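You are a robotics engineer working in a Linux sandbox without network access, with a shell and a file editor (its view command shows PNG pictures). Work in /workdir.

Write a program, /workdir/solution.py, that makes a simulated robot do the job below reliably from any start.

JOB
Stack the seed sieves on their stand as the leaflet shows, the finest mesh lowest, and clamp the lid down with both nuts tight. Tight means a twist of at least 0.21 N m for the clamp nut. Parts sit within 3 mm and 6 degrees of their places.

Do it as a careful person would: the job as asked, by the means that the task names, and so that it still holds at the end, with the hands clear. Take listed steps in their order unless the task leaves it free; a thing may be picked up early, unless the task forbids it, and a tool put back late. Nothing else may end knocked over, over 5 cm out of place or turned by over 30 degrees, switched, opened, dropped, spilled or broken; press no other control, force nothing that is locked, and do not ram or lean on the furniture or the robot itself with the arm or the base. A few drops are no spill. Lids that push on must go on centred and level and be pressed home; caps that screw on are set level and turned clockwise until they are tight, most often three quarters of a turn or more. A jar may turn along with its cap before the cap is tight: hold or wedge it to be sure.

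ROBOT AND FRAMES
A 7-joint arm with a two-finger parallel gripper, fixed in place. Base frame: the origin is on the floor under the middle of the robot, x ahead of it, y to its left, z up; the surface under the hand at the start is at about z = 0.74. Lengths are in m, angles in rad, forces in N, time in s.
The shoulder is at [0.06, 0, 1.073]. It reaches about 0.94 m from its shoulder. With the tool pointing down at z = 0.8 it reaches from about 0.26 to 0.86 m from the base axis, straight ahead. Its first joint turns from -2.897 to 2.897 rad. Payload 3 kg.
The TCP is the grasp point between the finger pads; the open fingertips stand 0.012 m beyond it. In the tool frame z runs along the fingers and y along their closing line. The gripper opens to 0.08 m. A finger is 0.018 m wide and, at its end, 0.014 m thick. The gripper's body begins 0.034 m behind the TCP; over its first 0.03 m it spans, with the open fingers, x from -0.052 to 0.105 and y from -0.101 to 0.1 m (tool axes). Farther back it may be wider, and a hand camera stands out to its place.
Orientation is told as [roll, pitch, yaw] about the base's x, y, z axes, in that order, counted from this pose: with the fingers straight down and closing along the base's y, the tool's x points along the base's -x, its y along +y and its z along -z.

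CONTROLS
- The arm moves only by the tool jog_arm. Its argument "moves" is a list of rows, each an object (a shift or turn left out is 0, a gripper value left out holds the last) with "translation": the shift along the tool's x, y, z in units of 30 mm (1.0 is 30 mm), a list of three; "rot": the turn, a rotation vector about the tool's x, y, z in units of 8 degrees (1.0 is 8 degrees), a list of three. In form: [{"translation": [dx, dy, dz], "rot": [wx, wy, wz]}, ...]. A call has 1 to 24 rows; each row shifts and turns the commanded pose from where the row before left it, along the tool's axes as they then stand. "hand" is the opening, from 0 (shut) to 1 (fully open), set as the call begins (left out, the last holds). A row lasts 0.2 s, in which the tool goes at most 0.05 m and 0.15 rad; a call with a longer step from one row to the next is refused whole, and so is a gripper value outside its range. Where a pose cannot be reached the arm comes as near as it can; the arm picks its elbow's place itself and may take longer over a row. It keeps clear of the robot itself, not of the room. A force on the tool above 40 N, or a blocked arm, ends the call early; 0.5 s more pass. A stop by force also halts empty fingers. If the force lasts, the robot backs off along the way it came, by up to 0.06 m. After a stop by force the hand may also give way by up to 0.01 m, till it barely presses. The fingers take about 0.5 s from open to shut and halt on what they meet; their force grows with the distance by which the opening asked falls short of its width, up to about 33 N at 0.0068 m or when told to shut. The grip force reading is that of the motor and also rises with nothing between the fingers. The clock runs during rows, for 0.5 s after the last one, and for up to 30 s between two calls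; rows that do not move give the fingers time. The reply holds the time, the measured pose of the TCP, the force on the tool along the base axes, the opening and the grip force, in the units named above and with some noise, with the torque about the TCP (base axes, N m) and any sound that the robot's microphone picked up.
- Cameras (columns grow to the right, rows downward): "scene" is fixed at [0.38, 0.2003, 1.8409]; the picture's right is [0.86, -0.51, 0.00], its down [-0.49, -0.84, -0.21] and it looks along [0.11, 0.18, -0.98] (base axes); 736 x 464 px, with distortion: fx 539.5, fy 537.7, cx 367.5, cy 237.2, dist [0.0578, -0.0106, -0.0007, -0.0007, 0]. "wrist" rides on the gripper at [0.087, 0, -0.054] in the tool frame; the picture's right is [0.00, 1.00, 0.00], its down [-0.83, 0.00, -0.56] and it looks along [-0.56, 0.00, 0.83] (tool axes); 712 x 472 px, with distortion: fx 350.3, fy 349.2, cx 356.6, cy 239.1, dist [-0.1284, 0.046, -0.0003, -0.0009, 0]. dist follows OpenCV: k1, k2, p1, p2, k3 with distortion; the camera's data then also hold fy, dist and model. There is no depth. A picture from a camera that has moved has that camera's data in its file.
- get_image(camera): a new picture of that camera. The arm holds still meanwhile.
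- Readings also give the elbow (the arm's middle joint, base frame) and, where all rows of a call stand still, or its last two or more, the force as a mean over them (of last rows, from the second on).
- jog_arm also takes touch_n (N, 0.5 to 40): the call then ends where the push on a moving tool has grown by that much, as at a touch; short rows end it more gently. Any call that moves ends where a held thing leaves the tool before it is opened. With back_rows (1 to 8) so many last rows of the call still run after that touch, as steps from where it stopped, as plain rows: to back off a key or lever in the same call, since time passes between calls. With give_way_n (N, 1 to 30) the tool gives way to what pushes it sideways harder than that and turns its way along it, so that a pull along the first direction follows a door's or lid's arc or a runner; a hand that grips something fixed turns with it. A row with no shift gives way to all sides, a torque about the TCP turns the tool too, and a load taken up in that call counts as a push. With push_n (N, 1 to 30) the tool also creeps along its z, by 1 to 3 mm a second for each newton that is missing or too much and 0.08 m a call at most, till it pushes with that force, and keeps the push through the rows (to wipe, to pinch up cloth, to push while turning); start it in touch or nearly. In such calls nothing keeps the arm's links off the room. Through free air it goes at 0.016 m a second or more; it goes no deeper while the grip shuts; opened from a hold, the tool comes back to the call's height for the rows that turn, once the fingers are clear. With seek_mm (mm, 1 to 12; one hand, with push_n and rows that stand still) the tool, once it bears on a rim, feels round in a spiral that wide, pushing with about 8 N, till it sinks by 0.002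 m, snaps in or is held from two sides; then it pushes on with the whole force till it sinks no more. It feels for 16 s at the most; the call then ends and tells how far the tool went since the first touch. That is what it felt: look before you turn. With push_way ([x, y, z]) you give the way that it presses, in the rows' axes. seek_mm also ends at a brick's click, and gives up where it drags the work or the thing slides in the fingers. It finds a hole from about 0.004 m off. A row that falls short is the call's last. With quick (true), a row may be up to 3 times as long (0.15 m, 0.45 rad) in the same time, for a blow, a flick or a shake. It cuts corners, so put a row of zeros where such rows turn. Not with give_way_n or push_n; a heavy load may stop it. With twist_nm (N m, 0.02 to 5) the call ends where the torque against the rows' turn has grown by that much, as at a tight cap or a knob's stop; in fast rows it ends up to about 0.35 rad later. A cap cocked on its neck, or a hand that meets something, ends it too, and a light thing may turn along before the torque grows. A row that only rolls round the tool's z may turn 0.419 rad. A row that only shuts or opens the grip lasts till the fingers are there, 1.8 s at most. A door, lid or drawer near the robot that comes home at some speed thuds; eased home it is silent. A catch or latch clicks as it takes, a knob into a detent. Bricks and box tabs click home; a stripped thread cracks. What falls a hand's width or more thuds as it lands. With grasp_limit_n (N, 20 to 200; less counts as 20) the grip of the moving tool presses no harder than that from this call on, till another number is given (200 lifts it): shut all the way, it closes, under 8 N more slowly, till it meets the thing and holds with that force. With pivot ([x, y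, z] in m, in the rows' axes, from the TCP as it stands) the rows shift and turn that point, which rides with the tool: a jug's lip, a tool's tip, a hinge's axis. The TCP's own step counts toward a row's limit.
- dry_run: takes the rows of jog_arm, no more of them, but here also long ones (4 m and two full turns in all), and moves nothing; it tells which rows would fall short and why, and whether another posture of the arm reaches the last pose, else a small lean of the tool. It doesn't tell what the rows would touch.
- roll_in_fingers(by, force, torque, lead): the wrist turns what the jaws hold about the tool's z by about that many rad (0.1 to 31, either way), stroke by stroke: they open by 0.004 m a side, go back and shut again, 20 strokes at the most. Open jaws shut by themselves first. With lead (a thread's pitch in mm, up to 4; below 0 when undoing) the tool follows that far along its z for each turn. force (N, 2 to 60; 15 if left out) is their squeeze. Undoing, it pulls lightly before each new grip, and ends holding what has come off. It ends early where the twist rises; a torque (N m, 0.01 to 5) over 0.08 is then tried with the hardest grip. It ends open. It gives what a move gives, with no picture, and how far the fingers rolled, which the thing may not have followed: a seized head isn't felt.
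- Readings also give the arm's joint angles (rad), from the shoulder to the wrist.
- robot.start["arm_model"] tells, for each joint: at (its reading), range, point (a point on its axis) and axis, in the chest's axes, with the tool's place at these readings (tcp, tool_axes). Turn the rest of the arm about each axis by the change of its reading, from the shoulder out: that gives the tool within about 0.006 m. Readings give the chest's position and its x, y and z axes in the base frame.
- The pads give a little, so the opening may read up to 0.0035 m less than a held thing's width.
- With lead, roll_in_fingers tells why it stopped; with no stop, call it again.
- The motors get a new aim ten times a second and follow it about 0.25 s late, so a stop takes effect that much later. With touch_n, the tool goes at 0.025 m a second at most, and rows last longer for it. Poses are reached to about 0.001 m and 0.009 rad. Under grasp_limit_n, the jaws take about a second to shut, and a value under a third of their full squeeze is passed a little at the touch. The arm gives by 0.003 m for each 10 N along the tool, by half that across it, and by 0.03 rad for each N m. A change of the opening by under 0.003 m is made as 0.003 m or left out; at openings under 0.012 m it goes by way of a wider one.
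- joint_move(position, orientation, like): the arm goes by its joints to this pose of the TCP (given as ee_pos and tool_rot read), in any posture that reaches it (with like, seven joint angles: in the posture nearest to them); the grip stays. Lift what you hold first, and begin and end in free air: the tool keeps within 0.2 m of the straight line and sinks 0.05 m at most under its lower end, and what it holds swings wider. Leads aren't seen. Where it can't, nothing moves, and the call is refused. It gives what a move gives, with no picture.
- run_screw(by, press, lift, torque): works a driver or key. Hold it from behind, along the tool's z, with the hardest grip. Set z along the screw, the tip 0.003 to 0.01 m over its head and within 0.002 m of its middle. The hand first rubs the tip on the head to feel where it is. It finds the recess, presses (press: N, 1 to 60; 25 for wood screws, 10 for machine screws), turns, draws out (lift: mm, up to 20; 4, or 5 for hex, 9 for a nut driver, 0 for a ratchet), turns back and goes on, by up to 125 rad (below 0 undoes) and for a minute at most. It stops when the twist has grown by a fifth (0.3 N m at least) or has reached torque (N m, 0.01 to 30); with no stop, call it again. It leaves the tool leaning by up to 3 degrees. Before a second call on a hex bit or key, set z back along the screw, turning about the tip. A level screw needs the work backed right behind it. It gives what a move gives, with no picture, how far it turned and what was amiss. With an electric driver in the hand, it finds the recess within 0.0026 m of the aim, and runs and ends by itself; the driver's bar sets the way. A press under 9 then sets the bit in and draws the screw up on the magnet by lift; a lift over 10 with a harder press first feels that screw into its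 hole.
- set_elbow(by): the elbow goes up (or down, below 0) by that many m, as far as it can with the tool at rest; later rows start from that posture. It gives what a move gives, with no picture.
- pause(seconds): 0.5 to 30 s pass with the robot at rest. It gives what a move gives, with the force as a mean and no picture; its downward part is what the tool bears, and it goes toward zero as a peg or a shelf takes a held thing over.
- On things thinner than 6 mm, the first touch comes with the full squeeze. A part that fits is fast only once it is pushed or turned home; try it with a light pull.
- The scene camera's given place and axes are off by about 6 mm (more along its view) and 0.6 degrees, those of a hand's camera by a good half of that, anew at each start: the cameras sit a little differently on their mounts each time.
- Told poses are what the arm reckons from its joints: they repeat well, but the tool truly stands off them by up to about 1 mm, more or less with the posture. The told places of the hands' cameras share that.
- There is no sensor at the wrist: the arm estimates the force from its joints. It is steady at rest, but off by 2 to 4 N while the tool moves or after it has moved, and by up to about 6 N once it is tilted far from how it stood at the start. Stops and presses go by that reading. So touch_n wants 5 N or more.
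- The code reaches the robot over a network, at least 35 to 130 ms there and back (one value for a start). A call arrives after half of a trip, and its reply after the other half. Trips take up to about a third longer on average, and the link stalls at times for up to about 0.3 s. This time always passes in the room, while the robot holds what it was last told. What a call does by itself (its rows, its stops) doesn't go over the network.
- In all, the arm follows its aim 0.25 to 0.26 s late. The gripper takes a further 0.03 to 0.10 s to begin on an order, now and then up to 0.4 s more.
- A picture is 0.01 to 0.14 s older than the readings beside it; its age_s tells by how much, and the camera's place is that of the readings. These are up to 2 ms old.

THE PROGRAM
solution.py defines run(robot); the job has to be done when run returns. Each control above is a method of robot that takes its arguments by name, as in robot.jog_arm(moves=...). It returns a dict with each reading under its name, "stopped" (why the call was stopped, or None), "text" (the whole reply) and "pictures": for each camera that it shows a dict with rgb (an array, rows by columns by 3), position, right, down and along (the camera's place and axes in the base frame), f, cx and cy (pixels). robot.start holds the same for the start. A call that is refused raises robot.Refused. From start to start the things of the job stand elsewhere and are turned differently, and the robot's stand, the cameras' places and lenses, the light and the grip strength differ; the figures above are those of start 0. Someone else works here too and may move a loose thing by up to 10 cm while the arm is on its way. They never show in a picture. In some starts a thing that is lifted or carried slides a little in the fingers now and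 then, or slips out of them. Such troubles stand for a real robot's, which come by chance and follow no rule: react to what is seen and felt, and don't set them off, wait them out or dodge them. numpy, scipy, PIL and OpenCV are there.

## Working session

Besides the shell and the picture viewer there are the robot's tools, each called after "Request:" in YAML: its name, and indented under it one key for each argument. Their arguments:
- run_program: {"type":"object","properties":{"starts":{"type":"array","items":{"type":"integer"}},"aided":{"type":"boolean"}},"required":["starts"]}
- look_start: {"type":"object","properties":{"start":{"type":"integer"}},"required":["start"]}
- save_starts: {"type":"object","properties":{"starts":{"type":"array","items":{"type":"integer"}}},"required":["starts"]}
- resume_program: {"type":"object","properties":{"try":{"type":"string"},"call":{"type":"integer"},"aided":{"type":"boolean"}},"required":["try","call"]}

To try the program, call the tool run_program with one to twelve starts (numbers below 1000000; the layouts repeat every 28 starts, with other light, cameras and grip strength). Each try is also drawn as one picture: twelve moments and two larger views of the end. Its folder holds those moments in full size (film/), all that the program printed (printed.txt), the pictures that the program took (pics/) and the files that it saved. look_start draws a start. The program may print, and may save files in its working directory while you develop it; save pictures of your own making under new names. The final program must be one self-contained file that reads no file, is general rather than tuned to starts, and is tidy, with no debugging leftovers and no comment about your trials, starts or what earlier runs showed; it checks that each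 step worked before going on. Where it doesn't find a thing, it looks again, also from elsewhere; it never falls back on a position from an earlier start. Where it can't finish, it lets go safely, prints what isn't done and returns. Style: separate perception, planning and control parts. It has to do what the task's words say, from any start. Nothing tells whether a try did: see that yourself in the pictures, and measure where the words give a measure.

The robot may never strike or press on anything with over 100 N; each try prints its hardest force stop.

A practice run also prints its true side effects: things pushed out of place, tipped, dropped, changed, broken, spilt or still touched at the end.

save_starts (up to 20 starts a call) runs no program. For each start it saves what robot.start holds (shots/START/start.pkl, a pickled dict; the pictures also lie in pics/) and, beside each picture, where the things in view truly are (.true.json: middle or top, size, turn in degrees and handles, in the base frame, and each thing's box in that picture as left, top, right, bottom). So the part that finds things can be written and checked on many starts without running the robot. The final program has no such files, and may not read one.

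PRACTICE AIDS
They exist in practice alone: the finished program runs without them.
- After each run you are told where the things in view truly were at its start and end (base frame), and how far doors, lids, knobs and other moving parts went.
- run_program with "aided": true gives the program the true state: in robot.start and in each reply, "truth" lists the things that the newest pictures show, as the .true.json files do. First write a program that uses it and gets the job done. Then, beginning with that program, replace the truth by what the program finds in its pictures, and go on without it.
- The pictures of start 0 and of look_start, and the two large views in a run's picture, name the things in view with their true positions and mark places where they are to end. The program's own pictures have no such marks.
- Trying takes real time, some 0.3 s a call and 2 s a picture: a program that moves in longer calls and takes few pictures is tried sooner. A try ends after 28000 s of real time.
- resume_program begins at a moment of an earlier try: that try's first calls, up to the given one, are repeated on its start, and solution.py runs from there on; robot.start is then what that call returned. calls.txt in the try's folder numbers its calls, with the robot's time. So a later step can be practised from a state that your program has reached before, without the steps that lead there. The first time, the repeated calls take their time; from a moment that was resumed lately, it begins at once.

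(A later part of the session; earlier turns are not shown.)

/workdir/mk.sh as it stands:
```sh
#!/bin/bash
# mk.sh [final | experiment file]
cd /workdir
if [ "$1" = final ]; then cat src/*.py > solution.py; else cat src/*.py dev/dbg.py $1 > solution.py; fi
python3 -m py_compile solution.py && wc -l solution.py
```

```bash
cd /workdir && cat src/a_geometry.py src/c_view.py src/d_calib.py
```

```text
"""Stack the seed sieves on their stand, finest mesh lowest, and clamp the lid down.

Lengths are in metres, angles in radians, forces in newtons.  The file has five parts:
geometry, the shapes of the things, perception, planning and control.
"""
from contextlib import suppress
from copy import copy
from dataclasses import dataclass, replace
from functools import cached_property
from itertools import combinations, product

import cv2
import numpy as np
from scipy.optimize import least_squares
from scipy.spatial.transform import Rotation

# ======================================================================================
# Geometry
# ======================================================================================

UP = np.array([0.0, 0.0, 1.0])
TOOL_DOWN = np.diag([-1.0, 1.0, -1.0])
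SHOULDER = np.array([0.06, 0.0, 1.073])


def turn(vector):
    """Rotation matrix (or matrices) of a rotation vector (or vectors)."""
    return Rotation.from_rotvec(vector).as_matrix()


def turn_vector(matrix):
    return Rotation.from_matrix(matrix).as_rotvec()


def heading(angle):
    """Level unit vector at this angle from the base's x."""
    return np.array([np.cos(angle), np.sin(angle), 0.0])


def bearing(point):
    """The direction in which a point lies from the robot's shoulder."""
    return np.arctan2(point[1] - SHOULDER[1], point[0] - SHOULDER[0])


def distance_out(points):
    return length((points - SHOULDER)[..., :2])


def grid_round(centre, radius, step):
    """Points of a level grid within a circle."""
    ticks = np.arange(-np.floor(radius / step), radius / step + 1e-9) * step
    offsets = np.stack(np.meshgrid(ticks, ticks, [0.0]), -1).reshape(-1, 3)
    return centre + offsets[length(offsets) <= radius + 1e-9]


def wrap(angle, middle=0.0, period=2 * np.pi):
    """The same angle, within half a period of `middle`."""
    return (angle - middle + period / 2) % period - period / 2 + middle


def length(vectors):
    return np.linalg.norm(vectors, axis=-1)


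def unit(vectors):
    return vectors / np.maximum(length(vectors), 1e-12)[..., None]


def swing(start, end):
    """Rotation vector of the shortest turn from one unit vector to another."""
    axis = np.cross(start, end)
    return unit(axis) * np.arctan2(length(axis), start @ end)


class Pose:
    """A rigid frame: origin `p`, axes in the columns of `R`."""

    def __init__(self, p=(0, 0, 0), R=np.eye(3)):
        self.p, self.R = np.array(p, float), np.array(R, float)

    def __matmul__(self, other):
        return Pose(self.out(other.p), self.R @ other.R)

    def inverse(self):
        return Pose(-self.p @ self.R, self.R.T)

    def out(self, points):
        return np.asarray(points) @ self.R.T + self.p

    def into(self, points):
        return (np.asarray(points) - self.p) @ self.R

    def shifted(self, by):
        return Pose(self.p + by, self.R)

    def at_height(self, z):
        return Pose([*self.p[:2], z], self.R)

    def towards(self, other, share):
        return Pose(self.p + share * (other.p - self.p), self.R @ turn(share * turn_vector(self.R.T @ other.R)))

    def apart(self, other):
        """One figure for how far two poses differ: a radian counts as 0.1 m."""
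        return length(other.p - self.p) + 0.1 * length(turn_vector(self.R.T @ other.R))

    @property
    def yaw(self):
        return np.arctan2(self.R[1, 0], self.R[0, 0])

    @property
    def tilt(self):
        return np.arccos(np.clip(self.R[2, 2], -1, 1))


def upright(point, yaw=0.0):
    return Pose(point, turn(UP * yaw))


def mean_pose(poses):
    rotation = Rotation.from_matrix([pose.R for pose in poses]).mean()
    return Pose(np.mean([pose.p for pose in poses], 0), rotation.as_matrix())


# ======================================================================================
# Perception
# ======================================================================================

def sample(image, pixels, how=cv2.INTER_LINEAR):
    """The image's values at these (column, row) places; zero outside it."""
    grid = np.nan_to_num(pixels).clip(-9, 9999).astype(np.float32)
    count = grid.size // 2
    rows = np.pad(grid.reshape(-1, 2), ((0, 1024 - count % 1024), (0, 0))).reshape(-1, 1024, 2)
    values = cv2.remap(image, rows, None, how).reshape((-1,) + image.shape[2:])
    return values[:count].reshape(grid.shape[:-1] + image.shape[2:])


def told_eye(picture):
    """The camera's pose as the robot tells it."""
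    axes = np.column_stack([picture['right'], picture['down'], picture['along']])
    return Pose(picture['position'], turn(turn_vector(axes)))


class Camera:
    """The wrist camera: its mount on the tool as the robot tells it and as it truly is, and its colour gains."""

    def __init__(self, told_mount):
        self.mount = self.told_mount = told_mount
        self.gains = np.ones(3, np.float32)


class View:
    """One wrist picture, freed of distortion, with the tool's pose at that time and what of the hand is in the way."""

    PAD = np.array([40, 24])

    def __init__(self, picture, camera, tool_reading, opening):
        rgb = np.asarray(picture['rgb'], np.float32)
        fy, distortion = picture.get('fy', picture['f']), np.array(picture.get('dist', np.zeros(5)))
        lens = np.array([[picture['f'], 0, picture['cx']], [0, fy, picture['cy']], [0, 0, 1]])
        padded = lens.copy()
        padded[:2, 2] += self.PAD
        size = tuple(int(n) for n in rgb.shape[1::-1] + 2 * self.PAD)
        maps = cv2.initUndistortRectifyMap(lens, distortion, None, padded, size, cv2.CV_32FC1)
        self.image = cv2.remap(rgb, *maps, cv2.INTER_CUBIC, borderMode=cv2.BORDER_REPLICATE)
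        self.inside = cv2.remap(np.pad(np.ones(np.subtract(rgb.shape[:2], 6), np.float32), 3), *maps, cv2.INTER_NEAREST)
        self.focal, self.centre = padded.diagonal()[:2], padded[:2, 2]
        self.camera, self.told_eye, self.tool_reading = camera, told_eye(picture), tool_reading
        self.hand = [Body(fingers(opening), self.tool)]

    @property
    def tool(self):
        return self.told_eye @ self.camera.told_mount.inverse()

    @property
    def eye(self):
        return self.tool @ self.camera.mount

    def project(self, points):
        local = self.eye.into(points)
        return local[..., :2] / local[..., 2:].clip(1e-3, None) * self.focal + self.centre

    def rays(self, pixels):
        flat = (np.asarray(pixels) - self.centre) / self.focal
        return unit(np.concatenate([flat, np.ones_like(flat[..., :1])], -1)) @ self.eye.R.T

    def sees(self, points, screens=()):
        """Which points are in the picture and not behind one of the bodies in `screens`?"""
        seen, eye = sample(self.inside, self.project(points)) > 0.99, self.eye.p
        for body in screens:
            seen &= ~body.hides(eye, points)
        return seen

    def colours(self, points):
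        return sample(self.smooth, self.project(points)) * self.camera.gains

    def edge_pixels(self, points, directions):
        """Where edge samples fall in the picture, and the edges' normals there."""
        pixels = self.project(points)
        along = unit(self.project(points + 1e-4 * directions) - pixels)
        return pixels, along[..., ::-1] * (-1, 1)

    @cached_property
    def smooth(self):
        return cv2.GaussianBlur(self.image, (0, 0), 0.7)

    @cached_property
    def edge_field(self):
        """For each pixel, cosine and sine of twice the edge normal's angle, times the edge's clarity."""
        soft = cv2.GaussianBlur(self.image, (0, 0), 0.9)
        gx, gy = (cv2.Sobel(soft, cv2.CV_32F, *order, scale=1 / 8) for order in ((1, 0), (0, 1)))
        field = np.dstack([(gx * gx - gy * gy).mean(2), (2 * gx * gy).mean(2)])
        slope = np.sqrt(length(field))
        crest = slope / (cv2.dilate(slope, np.ones((3, 3))) + 1e-6)
        clarity = crest * slope / (slope + 1.0 + 0.015 * soft.mean(2)) * self.inside
        return (unit(field) * clarity[..., None]).astype(np.float32)

    def agreement(self, pixels, normals):
        """From -1 to 1: is there an edge with this normal at this pixel?"""
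        field = sample(self.edge_field, pixels)
        nx, ny = normals[..., 0], normals[..., 1]
        return field[..., 0] * (nx * nx - ny * ny) + field[..., 1] * 2 * nx * ny

    def nearest_edges(self, pixels, normals, reach):
        """The picture's own edge within `reach` pixels along each normal, and a weight for it."""
        steps = np.arange(-reach - 0.75, reach + 0.8, 0.25)
        across = pixels[:, None] + steps[:, None] * normals[:, None]
        along = normals[:, None, ::-1] * (-1, 1)
        profile = np.mean([sample(self.smooth, across + k * along, cv2.INTER_CUBIC) for k in (-1.5, 0, 1.5)], 0)
        slope = length(profile[:, 4:] - profile[:, :-4]) / np.sqrt(3)
        slope = cv2.GaussianBlur(slope, (5, 1), 1.2, borderType=cv2.BORDER_REPLICATE)
        left, mid, right = slope[:, :-2], slope[:, 1:-1], slope[:, 2:]
        steps = steps[3:-3]
        peaks = mid * (mid > left) * (mid >= right)
        best = np.arange(len(peaks)), (peaks / (1 + (steps / reach) ** 2)).argmax(1)
        bend = np.minimum(left[best] - 2 * mid[best] + right[best], -1e-6)
        offset = steps[best[1]] + (0.125 * (left[best] - right[best]) / bend).clip(-0.2, 0.2)
        return pixels + offset[:, None] * normals, peaks[best] ** 2 / (peaks[best] ** 2 + 16)


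def visible_edges(body, view, screens):
    """The body's edge samples, in its own frame, that this view shows."""
    eye = body.pose.into(view.eye.p)
    edges = np.vstack([solid.edges(eye) for solid in body.kind.solids])
    screens = [body, *screens] + ([] if body.kind is PADS else view.hand)
    return edges[view.sees(body.pose.out(edges[:, :3]), screens)]


def posed_edges(view, edges, p, R):
    """Pixels and normals of a body's edge samples, for one pose or a stack of poses."""
    turned = np.swapaxes(R, -1, -2)
    return view.edge_pixels(edges[:, :3] @ turned + p[..., None, :], edges[:, 3:] @ turned)


def match_in(view, body, screens):
    """How well the body's edges agree with this one picture."""
    edges = visible_edges(body, view, screens)
    return view.agreement(*posed_edges(view, edges, body.pose.p, body.pose.R)).mean() if len(edges) >= 12 else 0.0


def fit(body, views, spread, screens=(), frame=None, tries=1500):
    """The body in the nearby pose at which its edges lie best on those of the pictures.

    `spread` says how far off its pose may be: three shifts and three turns, along and about the axes
    of `frame` (if left out, the body's own axes, set level, through its middle).  A random search finds
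    the right edges; least squares then puts the model on them.
    """
    spread = np.array(spread, float)
    free = spread > 0
    frame = frame or upright(body.middle, body.pose.yaw)

    def poses(x):
        change = np.zeros(x.shape[:-1] + (6,))
        change[..., free] = x * spread[free]
        rotation = turn(change[..., 3:] @ frame.R.T)
        return frame.p + rotation @ (body.pose.p - frame.p) + change[..., :3] @ frame.R.T, rotation @ body.pose.R

    def shown(x):
        moved = Body(body.kind, Pose(*poses(x)))
        pairs = [(view, visible_edges(moved, view, screens)) for view in views]
        return [pair for pair in pairs if len(pair[1]) >= 12]

    def match(x, pairs):
        scores = [view.agreement(*posed_edges(view, edges, *poses(x))) for view, edges in pairs]
        return np.concatenate(scores, -1).mean(-1) if scores else np.zeros(x.shape[:-1])

    def misses(x, found):
        pose = Pose(*poses(x))
        return np.concatenate([((view.project(pose.out(points)) - pixels) * normals).sum(1)
                               for view, points, normals, pixels, _ in found])

    x = np.zeros(free.sum())
    random = np.random.default_rng(0)
    for scale, count in ((1, tries), (0.4, tries // 2), (0.15, tries // 4), (0.05, tries // 8)):
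        trials = np.vstack([x, x + scale * random.standard_normal((count, len(x)))])
        sparse = [(view, edges[::1 + len(edges) // 150]) for view, edges in shown(x)]
        x = trials[np.argmax(match(trials, sparse) - 0.004 * (trials ** 2).sum(1))]
    for reach in (3.0, 2.5, 2.0, 1.5, 1.5):
        found = []
        for view, edges in shown(x):
            pixels, normals = posed_edges(view, edges, *poses(x))
            found.append((view, edges[:, :3], normals, *view.nearest_edges(pixels, normals, reach)))
        if not found:
            break
        clarity = np.concatenate([entry[-1] for entry in found])
        for _ in range(3):
            miss = misses(x, found)
            slopes = np.column_stack([(misses(x + step, found) - miss) * 1e3 for step in np.eye(len(x)) / 1e3])
            weight = clarity / (1 + (3 * miss / reach) ** 2) * 400 / max(len(miss), 60)
            normal = slopes.T @ (slopes * weight[:, None]) + np.eye(len(x))
            x = x - np.linalg.solve(normal, slopes.T @ (weight * miss) + x)
    return Body(body.kind, Pose(*poses(x)), float(match(x, shown(x))))


def feature_pairs(views):
    """Pixels that look alike in two views: a list of (view, view, pixels, pixels)."""
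    sift, found, pairs = cv2.SIFT_create(contrastThreshold=0.01), [], []
    for view in views:
        grey = cv2.cvtColor(view.image * view.camera.gains, cv2.COLOR_RGB2GRAY).clip(0, 255).astype(np.uint8)
        keys, looks = sift.detectAndCompute(grey, view.inside.astype(np.uint8))
        small = [i for i, key in enumerate(keys) if key.size < 8]
        if len(small) > 10:
            found.append((view, np.array([keys[i].pt for i in small]) - 0.25, looks[small]))
    for (first, pixels_a, looks_a), (second, pixels_b, looks_b) in combinations(found, 2):
        alike = [(best.queryIdx, best.trainIdx) for best, other in cv2.BFMatcher().knnMatch(looks_a, looks_b, k=2)
                 if best.distance < 0.8 * other.distance]
        if alike and length(first.eye.p - second.eye.p) > 0.03:
            a, b = np.transpose(alike)
            pairs.append((first, second, pixels_a[a], pixels_b[b]))
    return pairs


def ray_gaps(first, second, pixels_a, pixels_b):
    """By how many pixels matching rays of two views miss each other."""
    base = unit(second.eye.p - first.eye.p)
    rays_b = second.rays(pixels_b)
    across_a, across_b = np.cross(base, first.rays(pixels_a)), np.cross(base, rays_b)
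    return first.focal[0] * (across_a * rays_b).sum(1) / np.hypot(length(across_a), length(across_b))


def calibrate(camera, views):
    """Find the camera's true mount from pictures taken with the hand open; tell whether it worked.

    The finger pads give its place, and features seen in several pictures give its turn.
    """
    still = copy(views[0])
    still.image = np.mean([view.image for view in views], 0)
    for cached in ('smooth', 'edge_field'):
        vars(still).pop(cached, None)
    pairs = feature_pairs(views)

    def settle_on_pads(spread):
        pads = fit(Body(PADS, still.tool), [still], spread, frame=Pose(still.tool.p, still.eye.R), tries=12000)
        camera.mount = pads.pose.inverse() @ still.eye
        return pads.match

    def gaps(rotation, mount):
        camera.mount = Pose(R=turn(rotation)) @ mount
        misses = np.concatenate([ray_gaps(*pair) for pair in pairs] + [np.zeros(1)])
        return np.r_[misses, 50 * turn_vector(camera.mount.R @ camera.told_mount.R.T)]

    camera.mount = camera.told_mount = mean_pose([view.tool_reading.inverse() @ view.told_eye for view in views])
    settle_on_pads([0.004, 0.004, 0.008] + [0.005] * 3)
    for scale in (1.0, 0.35):
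        mount = camera.mount
        gaps(least_squares(gaps, np.zeros(3), args=(mount,), loss='cauchy', f_scale=scale, x_scale=1e-3).x, mount)
    return settle_on_pads([0.0005] * 3 + [0] * 3) > 0.5
```

```bash
cd /workdir && cat src/e_detect.py
```

```text
def tone(rgb):
    """Colour as two log ratios, which shade leaves alone, and a log brightness."""
    logs = np.log(np.clip(rgb, 0, None) + np.float32(10))
    return np.stack([logs[..., 0] - logs[..., 1], logs[..., 1] - logs[..., 2], logs.mean(-1)], -1)


def likeness(rgb, colour):
    """From 0 to 1: how like this colour these pixels are."""
    wanted = tone(colour)
    gap = tone(rgb) - wanted
    hue_gap = length(gap[..., :2]) / (0.09 + 0.25 * length(wanted[:2]))
    return np.exp(-0.5 * (hue_gap ** 2 + (gap[..., 2] / 0.35) ** 2)).astype(np.float32)


def balance(camera, views):
    """Set the colour gains so that the table's wood has its usual colour."""
    pixels = np.vstack([view.smooth[::6, ::6].reshape(-1, 3) for view in views])
    red, yellow, level = tone(pixels).T
    wood = (red > 0) & (red < 0.3) & (yellow > 0.1) & (yellow < 0.5) & (level > np.median(level) - 0.2)
    if wood.sum() > 100:
        camera.gains = (WOOD / np.median(pixels[wood], 0)).astype(np.float32)


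def looks_right(body, views, screens=()):
    """Has a round thing the colours of its kind?"""
    kind, votes = body.kind, []
    if kind.patch is None:
        return True
    radius, z = kind.patch
    for view in views:
        own, around = (body.pose.out(circle((0, 0), r, z)[:, :3]) for r in (radius, 0.026))
        own = own[view.sees(own, [*view.hand, *screens])]
        if len(own) < 12:
            continue
        colour = np.median(view.colours(own), 0)
        if kind in SIEVES:
            nearest = min(SIEVES, key=lambda other: length((tone(other.colour) - tone(colour))[:2]))
            votes.append(nearest is kind and likeness(colour, kind.colour) > 0.03)
        elif kind is WASHER:
            votes.append(likeness(colour, kind.colour) > 0.08)
        else:
            darker = np.percentile(tone(view.colours(around))[:, 2], 60) - tone(colour)[2]
            votes.append(darker > 0.3 and likeness(colour, kind.colour) > 0.02)
    return bool(votes) and np.mean(votes) >= 0.5


def best_apart(scores, places, count, apart):
    """Indices of the best scores, no two of them at places nearer than `apart`."""
    scores, chosen = scores.copy(), []
    while len(chosen) < count and len(scores) and scores.max() > 0.1:
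        chosen.append(scores.argmax())
        scores[length(places - places[chosen[-1]]) < apart] = 0
    return chosen


def thinned(points, count):
    return points[np.linspace(0, len(points), count, endpoint=False).astype(int)]


def spot_round(kind, view, places, screens):
    """Poses at which the view may show a round thing: its colour is there, and so is its rim."""
    tint = cv2.dilate(likeness(view.smooth * view.camera.gains, kind.colour), np.ones((9, 9)))
    patch = thinned(circle((0, 0), *kind.patch), 8)[:, :3]
    places = places[sample(tint, view.project(places[:, None] + patch)).mean(1) > 0.15]
    if len(places):
        places = places[view.sees(places + UP * kind.height, screens)]
    if not len(places):
        return []
    rim = thinned(kind.solids[0].outline(kind.solids[0].top), 28)
    fine = np.array(list(product(*[(-0.00225, -0.00075, 0.00075, 0.00225)] * 2, [0])))
    normals = view.edge_pixels(places[:, None] + rim[:, :3], rim[:, 3:])[1]
    scores = np.array([view.agreement(view.project(places[:, None] + (rim[:, :3] + step)), normals).mean(1)
                       for step in fine])
    places = places + fine[scores.argmax(0)]
    return [Pose(places[i]) for i in best_apart(scores.max(0) - 0.12, places, 10, kind.radius)]


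def spot_oblong(kind, views, places, yaws, screens, count=2):
    """Poses at which the views may show a straight-sided thing: its colour fills its outline and ends there."""
    margin = np.clip(0.06 * kind.radius, 0.005, 0.012)
    ring = np.vstack([thinned(kind.solids[0].border(grown), 28) for grown in (-margin, margin)])
    tints = [likeness(view.smooth * view.camera.gains, kind.colour) * view.inside for view in views]
    if kind is not LEAFLET:
        tops = places + UP * kind.solids[0].top
        slack = np.ones((13, 13) if kind is BAR else (80, 80))
        fills = [sample(cv2.dilate(tint, slack), view.project(tops))
                 * view.sees(tops, screens) for view, tint in zip(views, tints)]
        places = places[np.max(fills, 0) > 0.55]
    if not len(places):
        return []
    scores = []
    for yaw in yaws:
        points = (places[:, None] + upright((0, 0, 0), yaw).out(ring)).astype(np.float32)
        pixels = [view.project(points) for view in views]
        seen = sum(sample(view.inside, at) for view, at in zip(views, pixels))
        shade = sum(sample(tint, at) for tint, at in zip(tints, pixels)) / seen.clip(1, None)
        scores.append(shade[:, :28].mean(1) - shade[:, 28:].mean(1))
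    best = np.argmax(scores, 0)
    return [upright(places[i], yaws[best[i]]) for i in best_apart(np.max(scores, 0), places, count, kind.radius)]


def facing_robot(pose):
    """Of a level pose and its half turn, the one whose y points away from the robot."""
    return upright(pose.p, wrap(pose.yaw, bearing(pose.p) - np.pi / 2, np.pi))


def lying_spread(kind):
    """How far a part that lies on the table may be from a first guess at its pose."""
    if kind is BAR:
        return [0.006, 0.0025, 0.001, 0, 0, 0.03]
    lean = {NUT: 0.17, WASHER: 0.0}.get(kind, 0.02)
    return [0.0025, 0.0025, 0.001, lean, lean, 0]


def fit_fallen(body, views, screens):
    """Like `fit`, for a part that may lean on something or lie on top of it."""
    pivot, spread = Pose(body.middle), [0.005, 0.005, 0.006, 0.1, 0.1, lying_spread(body.kind)[5]]
    guesses = [pivot @ Pose(R=turn(lean)) @ pivot.inverse() @ body.pose for lean in grid_round(0, 0.45, 0.2)]
    return clearest_first(fit(Body(body.kind, guess), views, spread, screens, tries=3000) for guess in guesses)[0]


def clearest_first(bodies):
    """The bodies in the order of their match, without those that overlap a better one."""
    kept = []
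    for body in sorted(bodies, key=lambda body: -body.match):
        if all(length(body.pose.p - better.pose.p) > 1.5 * body.kind.solids[0].half[1] for better in kept):
            kept.append(body)
    return kept


def in_hand(held, view, screens):
    """The held part with its pose in the tool frame measured anew: first how far it has slid down, then the rest."""
    slid = fit(Body(held.kind, view.tool @ held.pose), [view], [0, 0, 0.003, 0, 0, 0], screens, tries=200)
    spread = [0.002, 0.0005, 0.0015, 0.02, 0.08, 0.02 * (held.kind is BAR)]
    found = fit(slid, [view], spread, screens, frame=view.tool, tries=3000)
    return replace(found, pose=view.tool.inverse() @ found.pose)


class Scene:
    """What is known of the table: the stand with what is on it, the trays, the leaflet and the loose parts."""

    GOOD_MATCH, SURE_MATCH = 0.27, 0.42

    def __init__(self):
        self.stand = self.leaflet = self.stack = None
        self.trays, self.loose = [], []
        self.refuted = []   # parts that a closer look did not show where they were thought to be

    def screens(self):
        """The tall things."""
        stack = self.stack and Body(self.stack, self.stand.pose)
        return [body for body in (self.stand, stack, self.leaflet) if body]

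    def lying(self, kind):
        return [body for body in self.loose if body.kind is kind]

    def usual_place(self, kind):
        """The middle of the tray for this kind of part."""
        return self.stand.pose.out([-0.29 if kind in (*SIEVES, SIEVE_TRAY) else 0.29, 0.03, 0])

    def mount(self, kind, x, z):
        """Note that a part has been put on the stand."""
        solids = self.stack.solids if self.stack else ()
        self.stack = Kind('stack', solids + tuple(solid.moved(x, z) for solid in kind.solids))

    def on_ground(self, places, kind=None):
        """The places, each at the height at which a thing of this kind would lie there."""
        places = np.array(places, float, ndmin=2)
        places[:, 2] = TABLE_Z
        for tray in self.trays:
            local = tray.pose.into(places)[:, :2]
            places[(abs(local) < TRAY_HALF).all(1), 2] = TABLE_Z + TRAY_FLOOR
            overhang = {BAR: (0.05, 0), WASHER: (0.001, 0)}.get(kind)
            for riser in tray.kind.solids:
                if overhang and riser.top == RISER_TOP:
                    places[(abs(local - riser.at) < riser.half + overhang).all(1), 2] = TABLE_Z + RISER_TOP
        return places

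    def find_stand(self, views):
        """Search the views for the stand; tell whether it was found."""
        places = grid_round(np.r_[SHOULDER[:2], TABLE_Z], 0.85, 0.006)
        poses = spot_oblong(STAND, views, places[distance_out(places) > 0.3], np.arange(0, np.pi, 0.09), [], 3)
        poses = [facing_robot(pose) for pose in poses] + ([self.stand.pose] if self.stand else [])
        found = [fit(Body(STAND, pose), views, [0.004, 0.004, 0.002, 0, 0, 0.05],
                     [Body(self.stack, pose)] if self.stack else [], tries=4000) for pose in poses]
        best = max(found, key=lambda body: body.match, default=None)
        if best and best.match > (0.22 if self.stand else self.SURE_MATCH):
            self.stand = best
        return self.stand is best and best is not None

    def refit_stand(self, views, at):
        """Measure the stand's place anew, most exactly for its point `at`; tell whether it is still there."""
        found = fit(self.stand, views, [0.0012, 0.0012, 0.0005, 0.003, 0.003, 0.005],
                    self.screens()[1:], Pose(self.stand.pose.out(at)), tries=3000)
        if found.match < 0.2:
            return False
        self.stand = replace(found, pose=upright(found.pose.out(at), found.pose.yaw) @ Pose(at).inverse())
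        return True

    def find_surroundings(self, views):
        """Find the leaflet behind the stand and the two trays beside it; tell whether all were found."""
        stand = self.stand.pose.at_height(TABLE_Z)
        spread = [0.005, 0.005, 0, 0, 0, 0.025]
        places = grid_round(stand.out([0, 0.33, 0]), 0.2, 0.008)
        for pose in spot_oblong(LEAFLET, views, places, stand.yaw + np.arange(-0.45, 0.46, 0.04), [], 1):
            self.leaflet = fit(Body(LEAFLET, pose), views, spread, [self.stand])
        self.trays = []
        for kind in (SIEVE_TRAY, PARTS_TRAY):
            places = grid_round(np.r_[self.usual_place(kind)[:2], TABLE_Z], 0.18, 0.008)
            for pose in spot_oblong(kind, views, places, stand.yaw + np.arange(-0.45, 0.46, 0.04), [], 1):
                self.trays.append(fit(Body(kind, pose), views, spread, self.screens(), tries=3000))
        return self.leaflet is not None and len(self.trays) == 2

    def find_parts(self, kinds, views):
        """Find the loose parts, the large ones first.  A kind is listed as often as it is to be found."""
        self.loose = []
        for kind in (LID, *SIEVES[::-1], BAR, NUT, WASHER):
            if kind in kinds:
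                search = kind, views, self.stand.pose.p, 0.7
                found = [body for body in self.detect(*search) if not self.is_refuted(body, 0.005)]
                self.loose += (found or self.detect_fallen(*search))[:kinds.count(kind)]

    def track_part(self, part, views):
        """Measure a loose part's pose anew; tell whether the newest view shows it there."""
        screens = self.screens() + self.trays
        found = fit(part, views, lying_spread(part.kind), screens, tries=4000)
        if found.match < self.SURE_MATCH and part.kind is not NUT:
            fallen = fit_fallen(part, views, screens)
            found = fallen if fallen.match > max(self.SURE_MATCH, found.match + 0.1) else found
        there = match_in(views[-1], found, screens) > self.GOOD_MATCH and looks_right(found, views[-1:], self.screens())
        if there:
            part.pose, part.match = found.pose, found.match
        return there

    def is_refuted(self, part, within):
        return any(other.kind is part.kind and length(part.pose.p - other.pose.p) < within for other in self.refuted)

    def shows_in_place(self, step, views, within):
        """Do the views show the step's part in its place on the stand?"""
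        place = step.place(self.stand)
        lean = 0.01 if step.kind is BAR else 0.03
        found = fit(Body(step.kind, place), views, [0.001, 0.001, 0.002, lean, lean, 0], self.screens())
        off = place.inverse() @ found.pose
        return (found.match > self.GOOD_MATCH
                and length(off.p[:2]) < within and abs(off.p[2]) < 0.004 and off.tilt < 0.09
                and (step.kind is NUT or looks_right(found, views, self.screens())))

    def spot(self, kind, views, near, radius, raised=0.0):
        """Rough guesses at things of this kind within `radius` of a place, so far above the ground."""
        places = grid_round(np.r_[near[:2], 0], radius, 0.006 if kind.patch else 0.004)
        places = self.on_ground(places[abs(distance_out(places) - 0.62) < 0.36], kind) + UP * raised
        if kind.patch:
            poses = [pose for view in views for pose in spot_round(kind, view, places, self.screens()[1:])]
        else:
            poses = map(facing_robot, spot_oblong(kind, views, places, np.arange(0, np.pi, 0.06), self.screens()))
        return [Body(kind, pose) for pose in poses if self.stands_free(Body(kind, pose), views)]

    def detect(self, kind, views, near, radius):
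        """The things of this kind that the views show lying level on the ground, the clearest first."""
        found, tries = [], 4000 if kind in (NUT, BAR) else 1500
        for guess in self.spot(kind, views, near, radius):
            if all(length(guess.pose.p - body.pose.p) > 0.003 for body in found):
                body = fit(guess, views, lying_spread(kind), self.screens(), tries=tries)
                if body.match > self.GOOD_MATCH and self.stands_free(body, views):
                    found.append(body)
        return clearest_first(found)

    def detect_fallen(self, kind, views, near, radius):
        """Like `detect`, for things that lean or lie on others.  Small ones have too few edges for this."""
        if kind in (NUT, WASHER):
            return []
        guesses = [replace(guess, match=sum(match_in(view, guess, self.screens()) for view in views))
                   for raised in (0, 0.01, 0.02, 0.03) for guess in self.spot(kind, views, near, radius, raised)]
        found = [fit_fallen(guess, views, self.screens()) for guess in clearest_first(guesses)[:4]]
        return clearest_first(body for body in found if body.match > self.SURE_MATCH and self.stands_free(body, views))

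    def stands_free(self, body, views):
        """Is a find in plain sight and of the right colours, so that it is no part of something else?"""
        rim = body.pose.out(body.kind.solids[0].border(0))
        shown = max(view.sees(rim, [*view.hand, *self.screens()]).mean() for view in views)
        larger = [other for other in (self.stand, *self.loose) if other.kind.radius > body.kind.radius + 0.005]
        inside = any(other.covers(body.pose.p) for other in larger)
        return shown > 0.6 and not inside and looks_right(body, views, self.screens())
```

```bash
cd /workdir && ./mk.sh final && diff solution.py runs/036_start124/solution.py && echo same
```

```text
1709 solution.py
same
```

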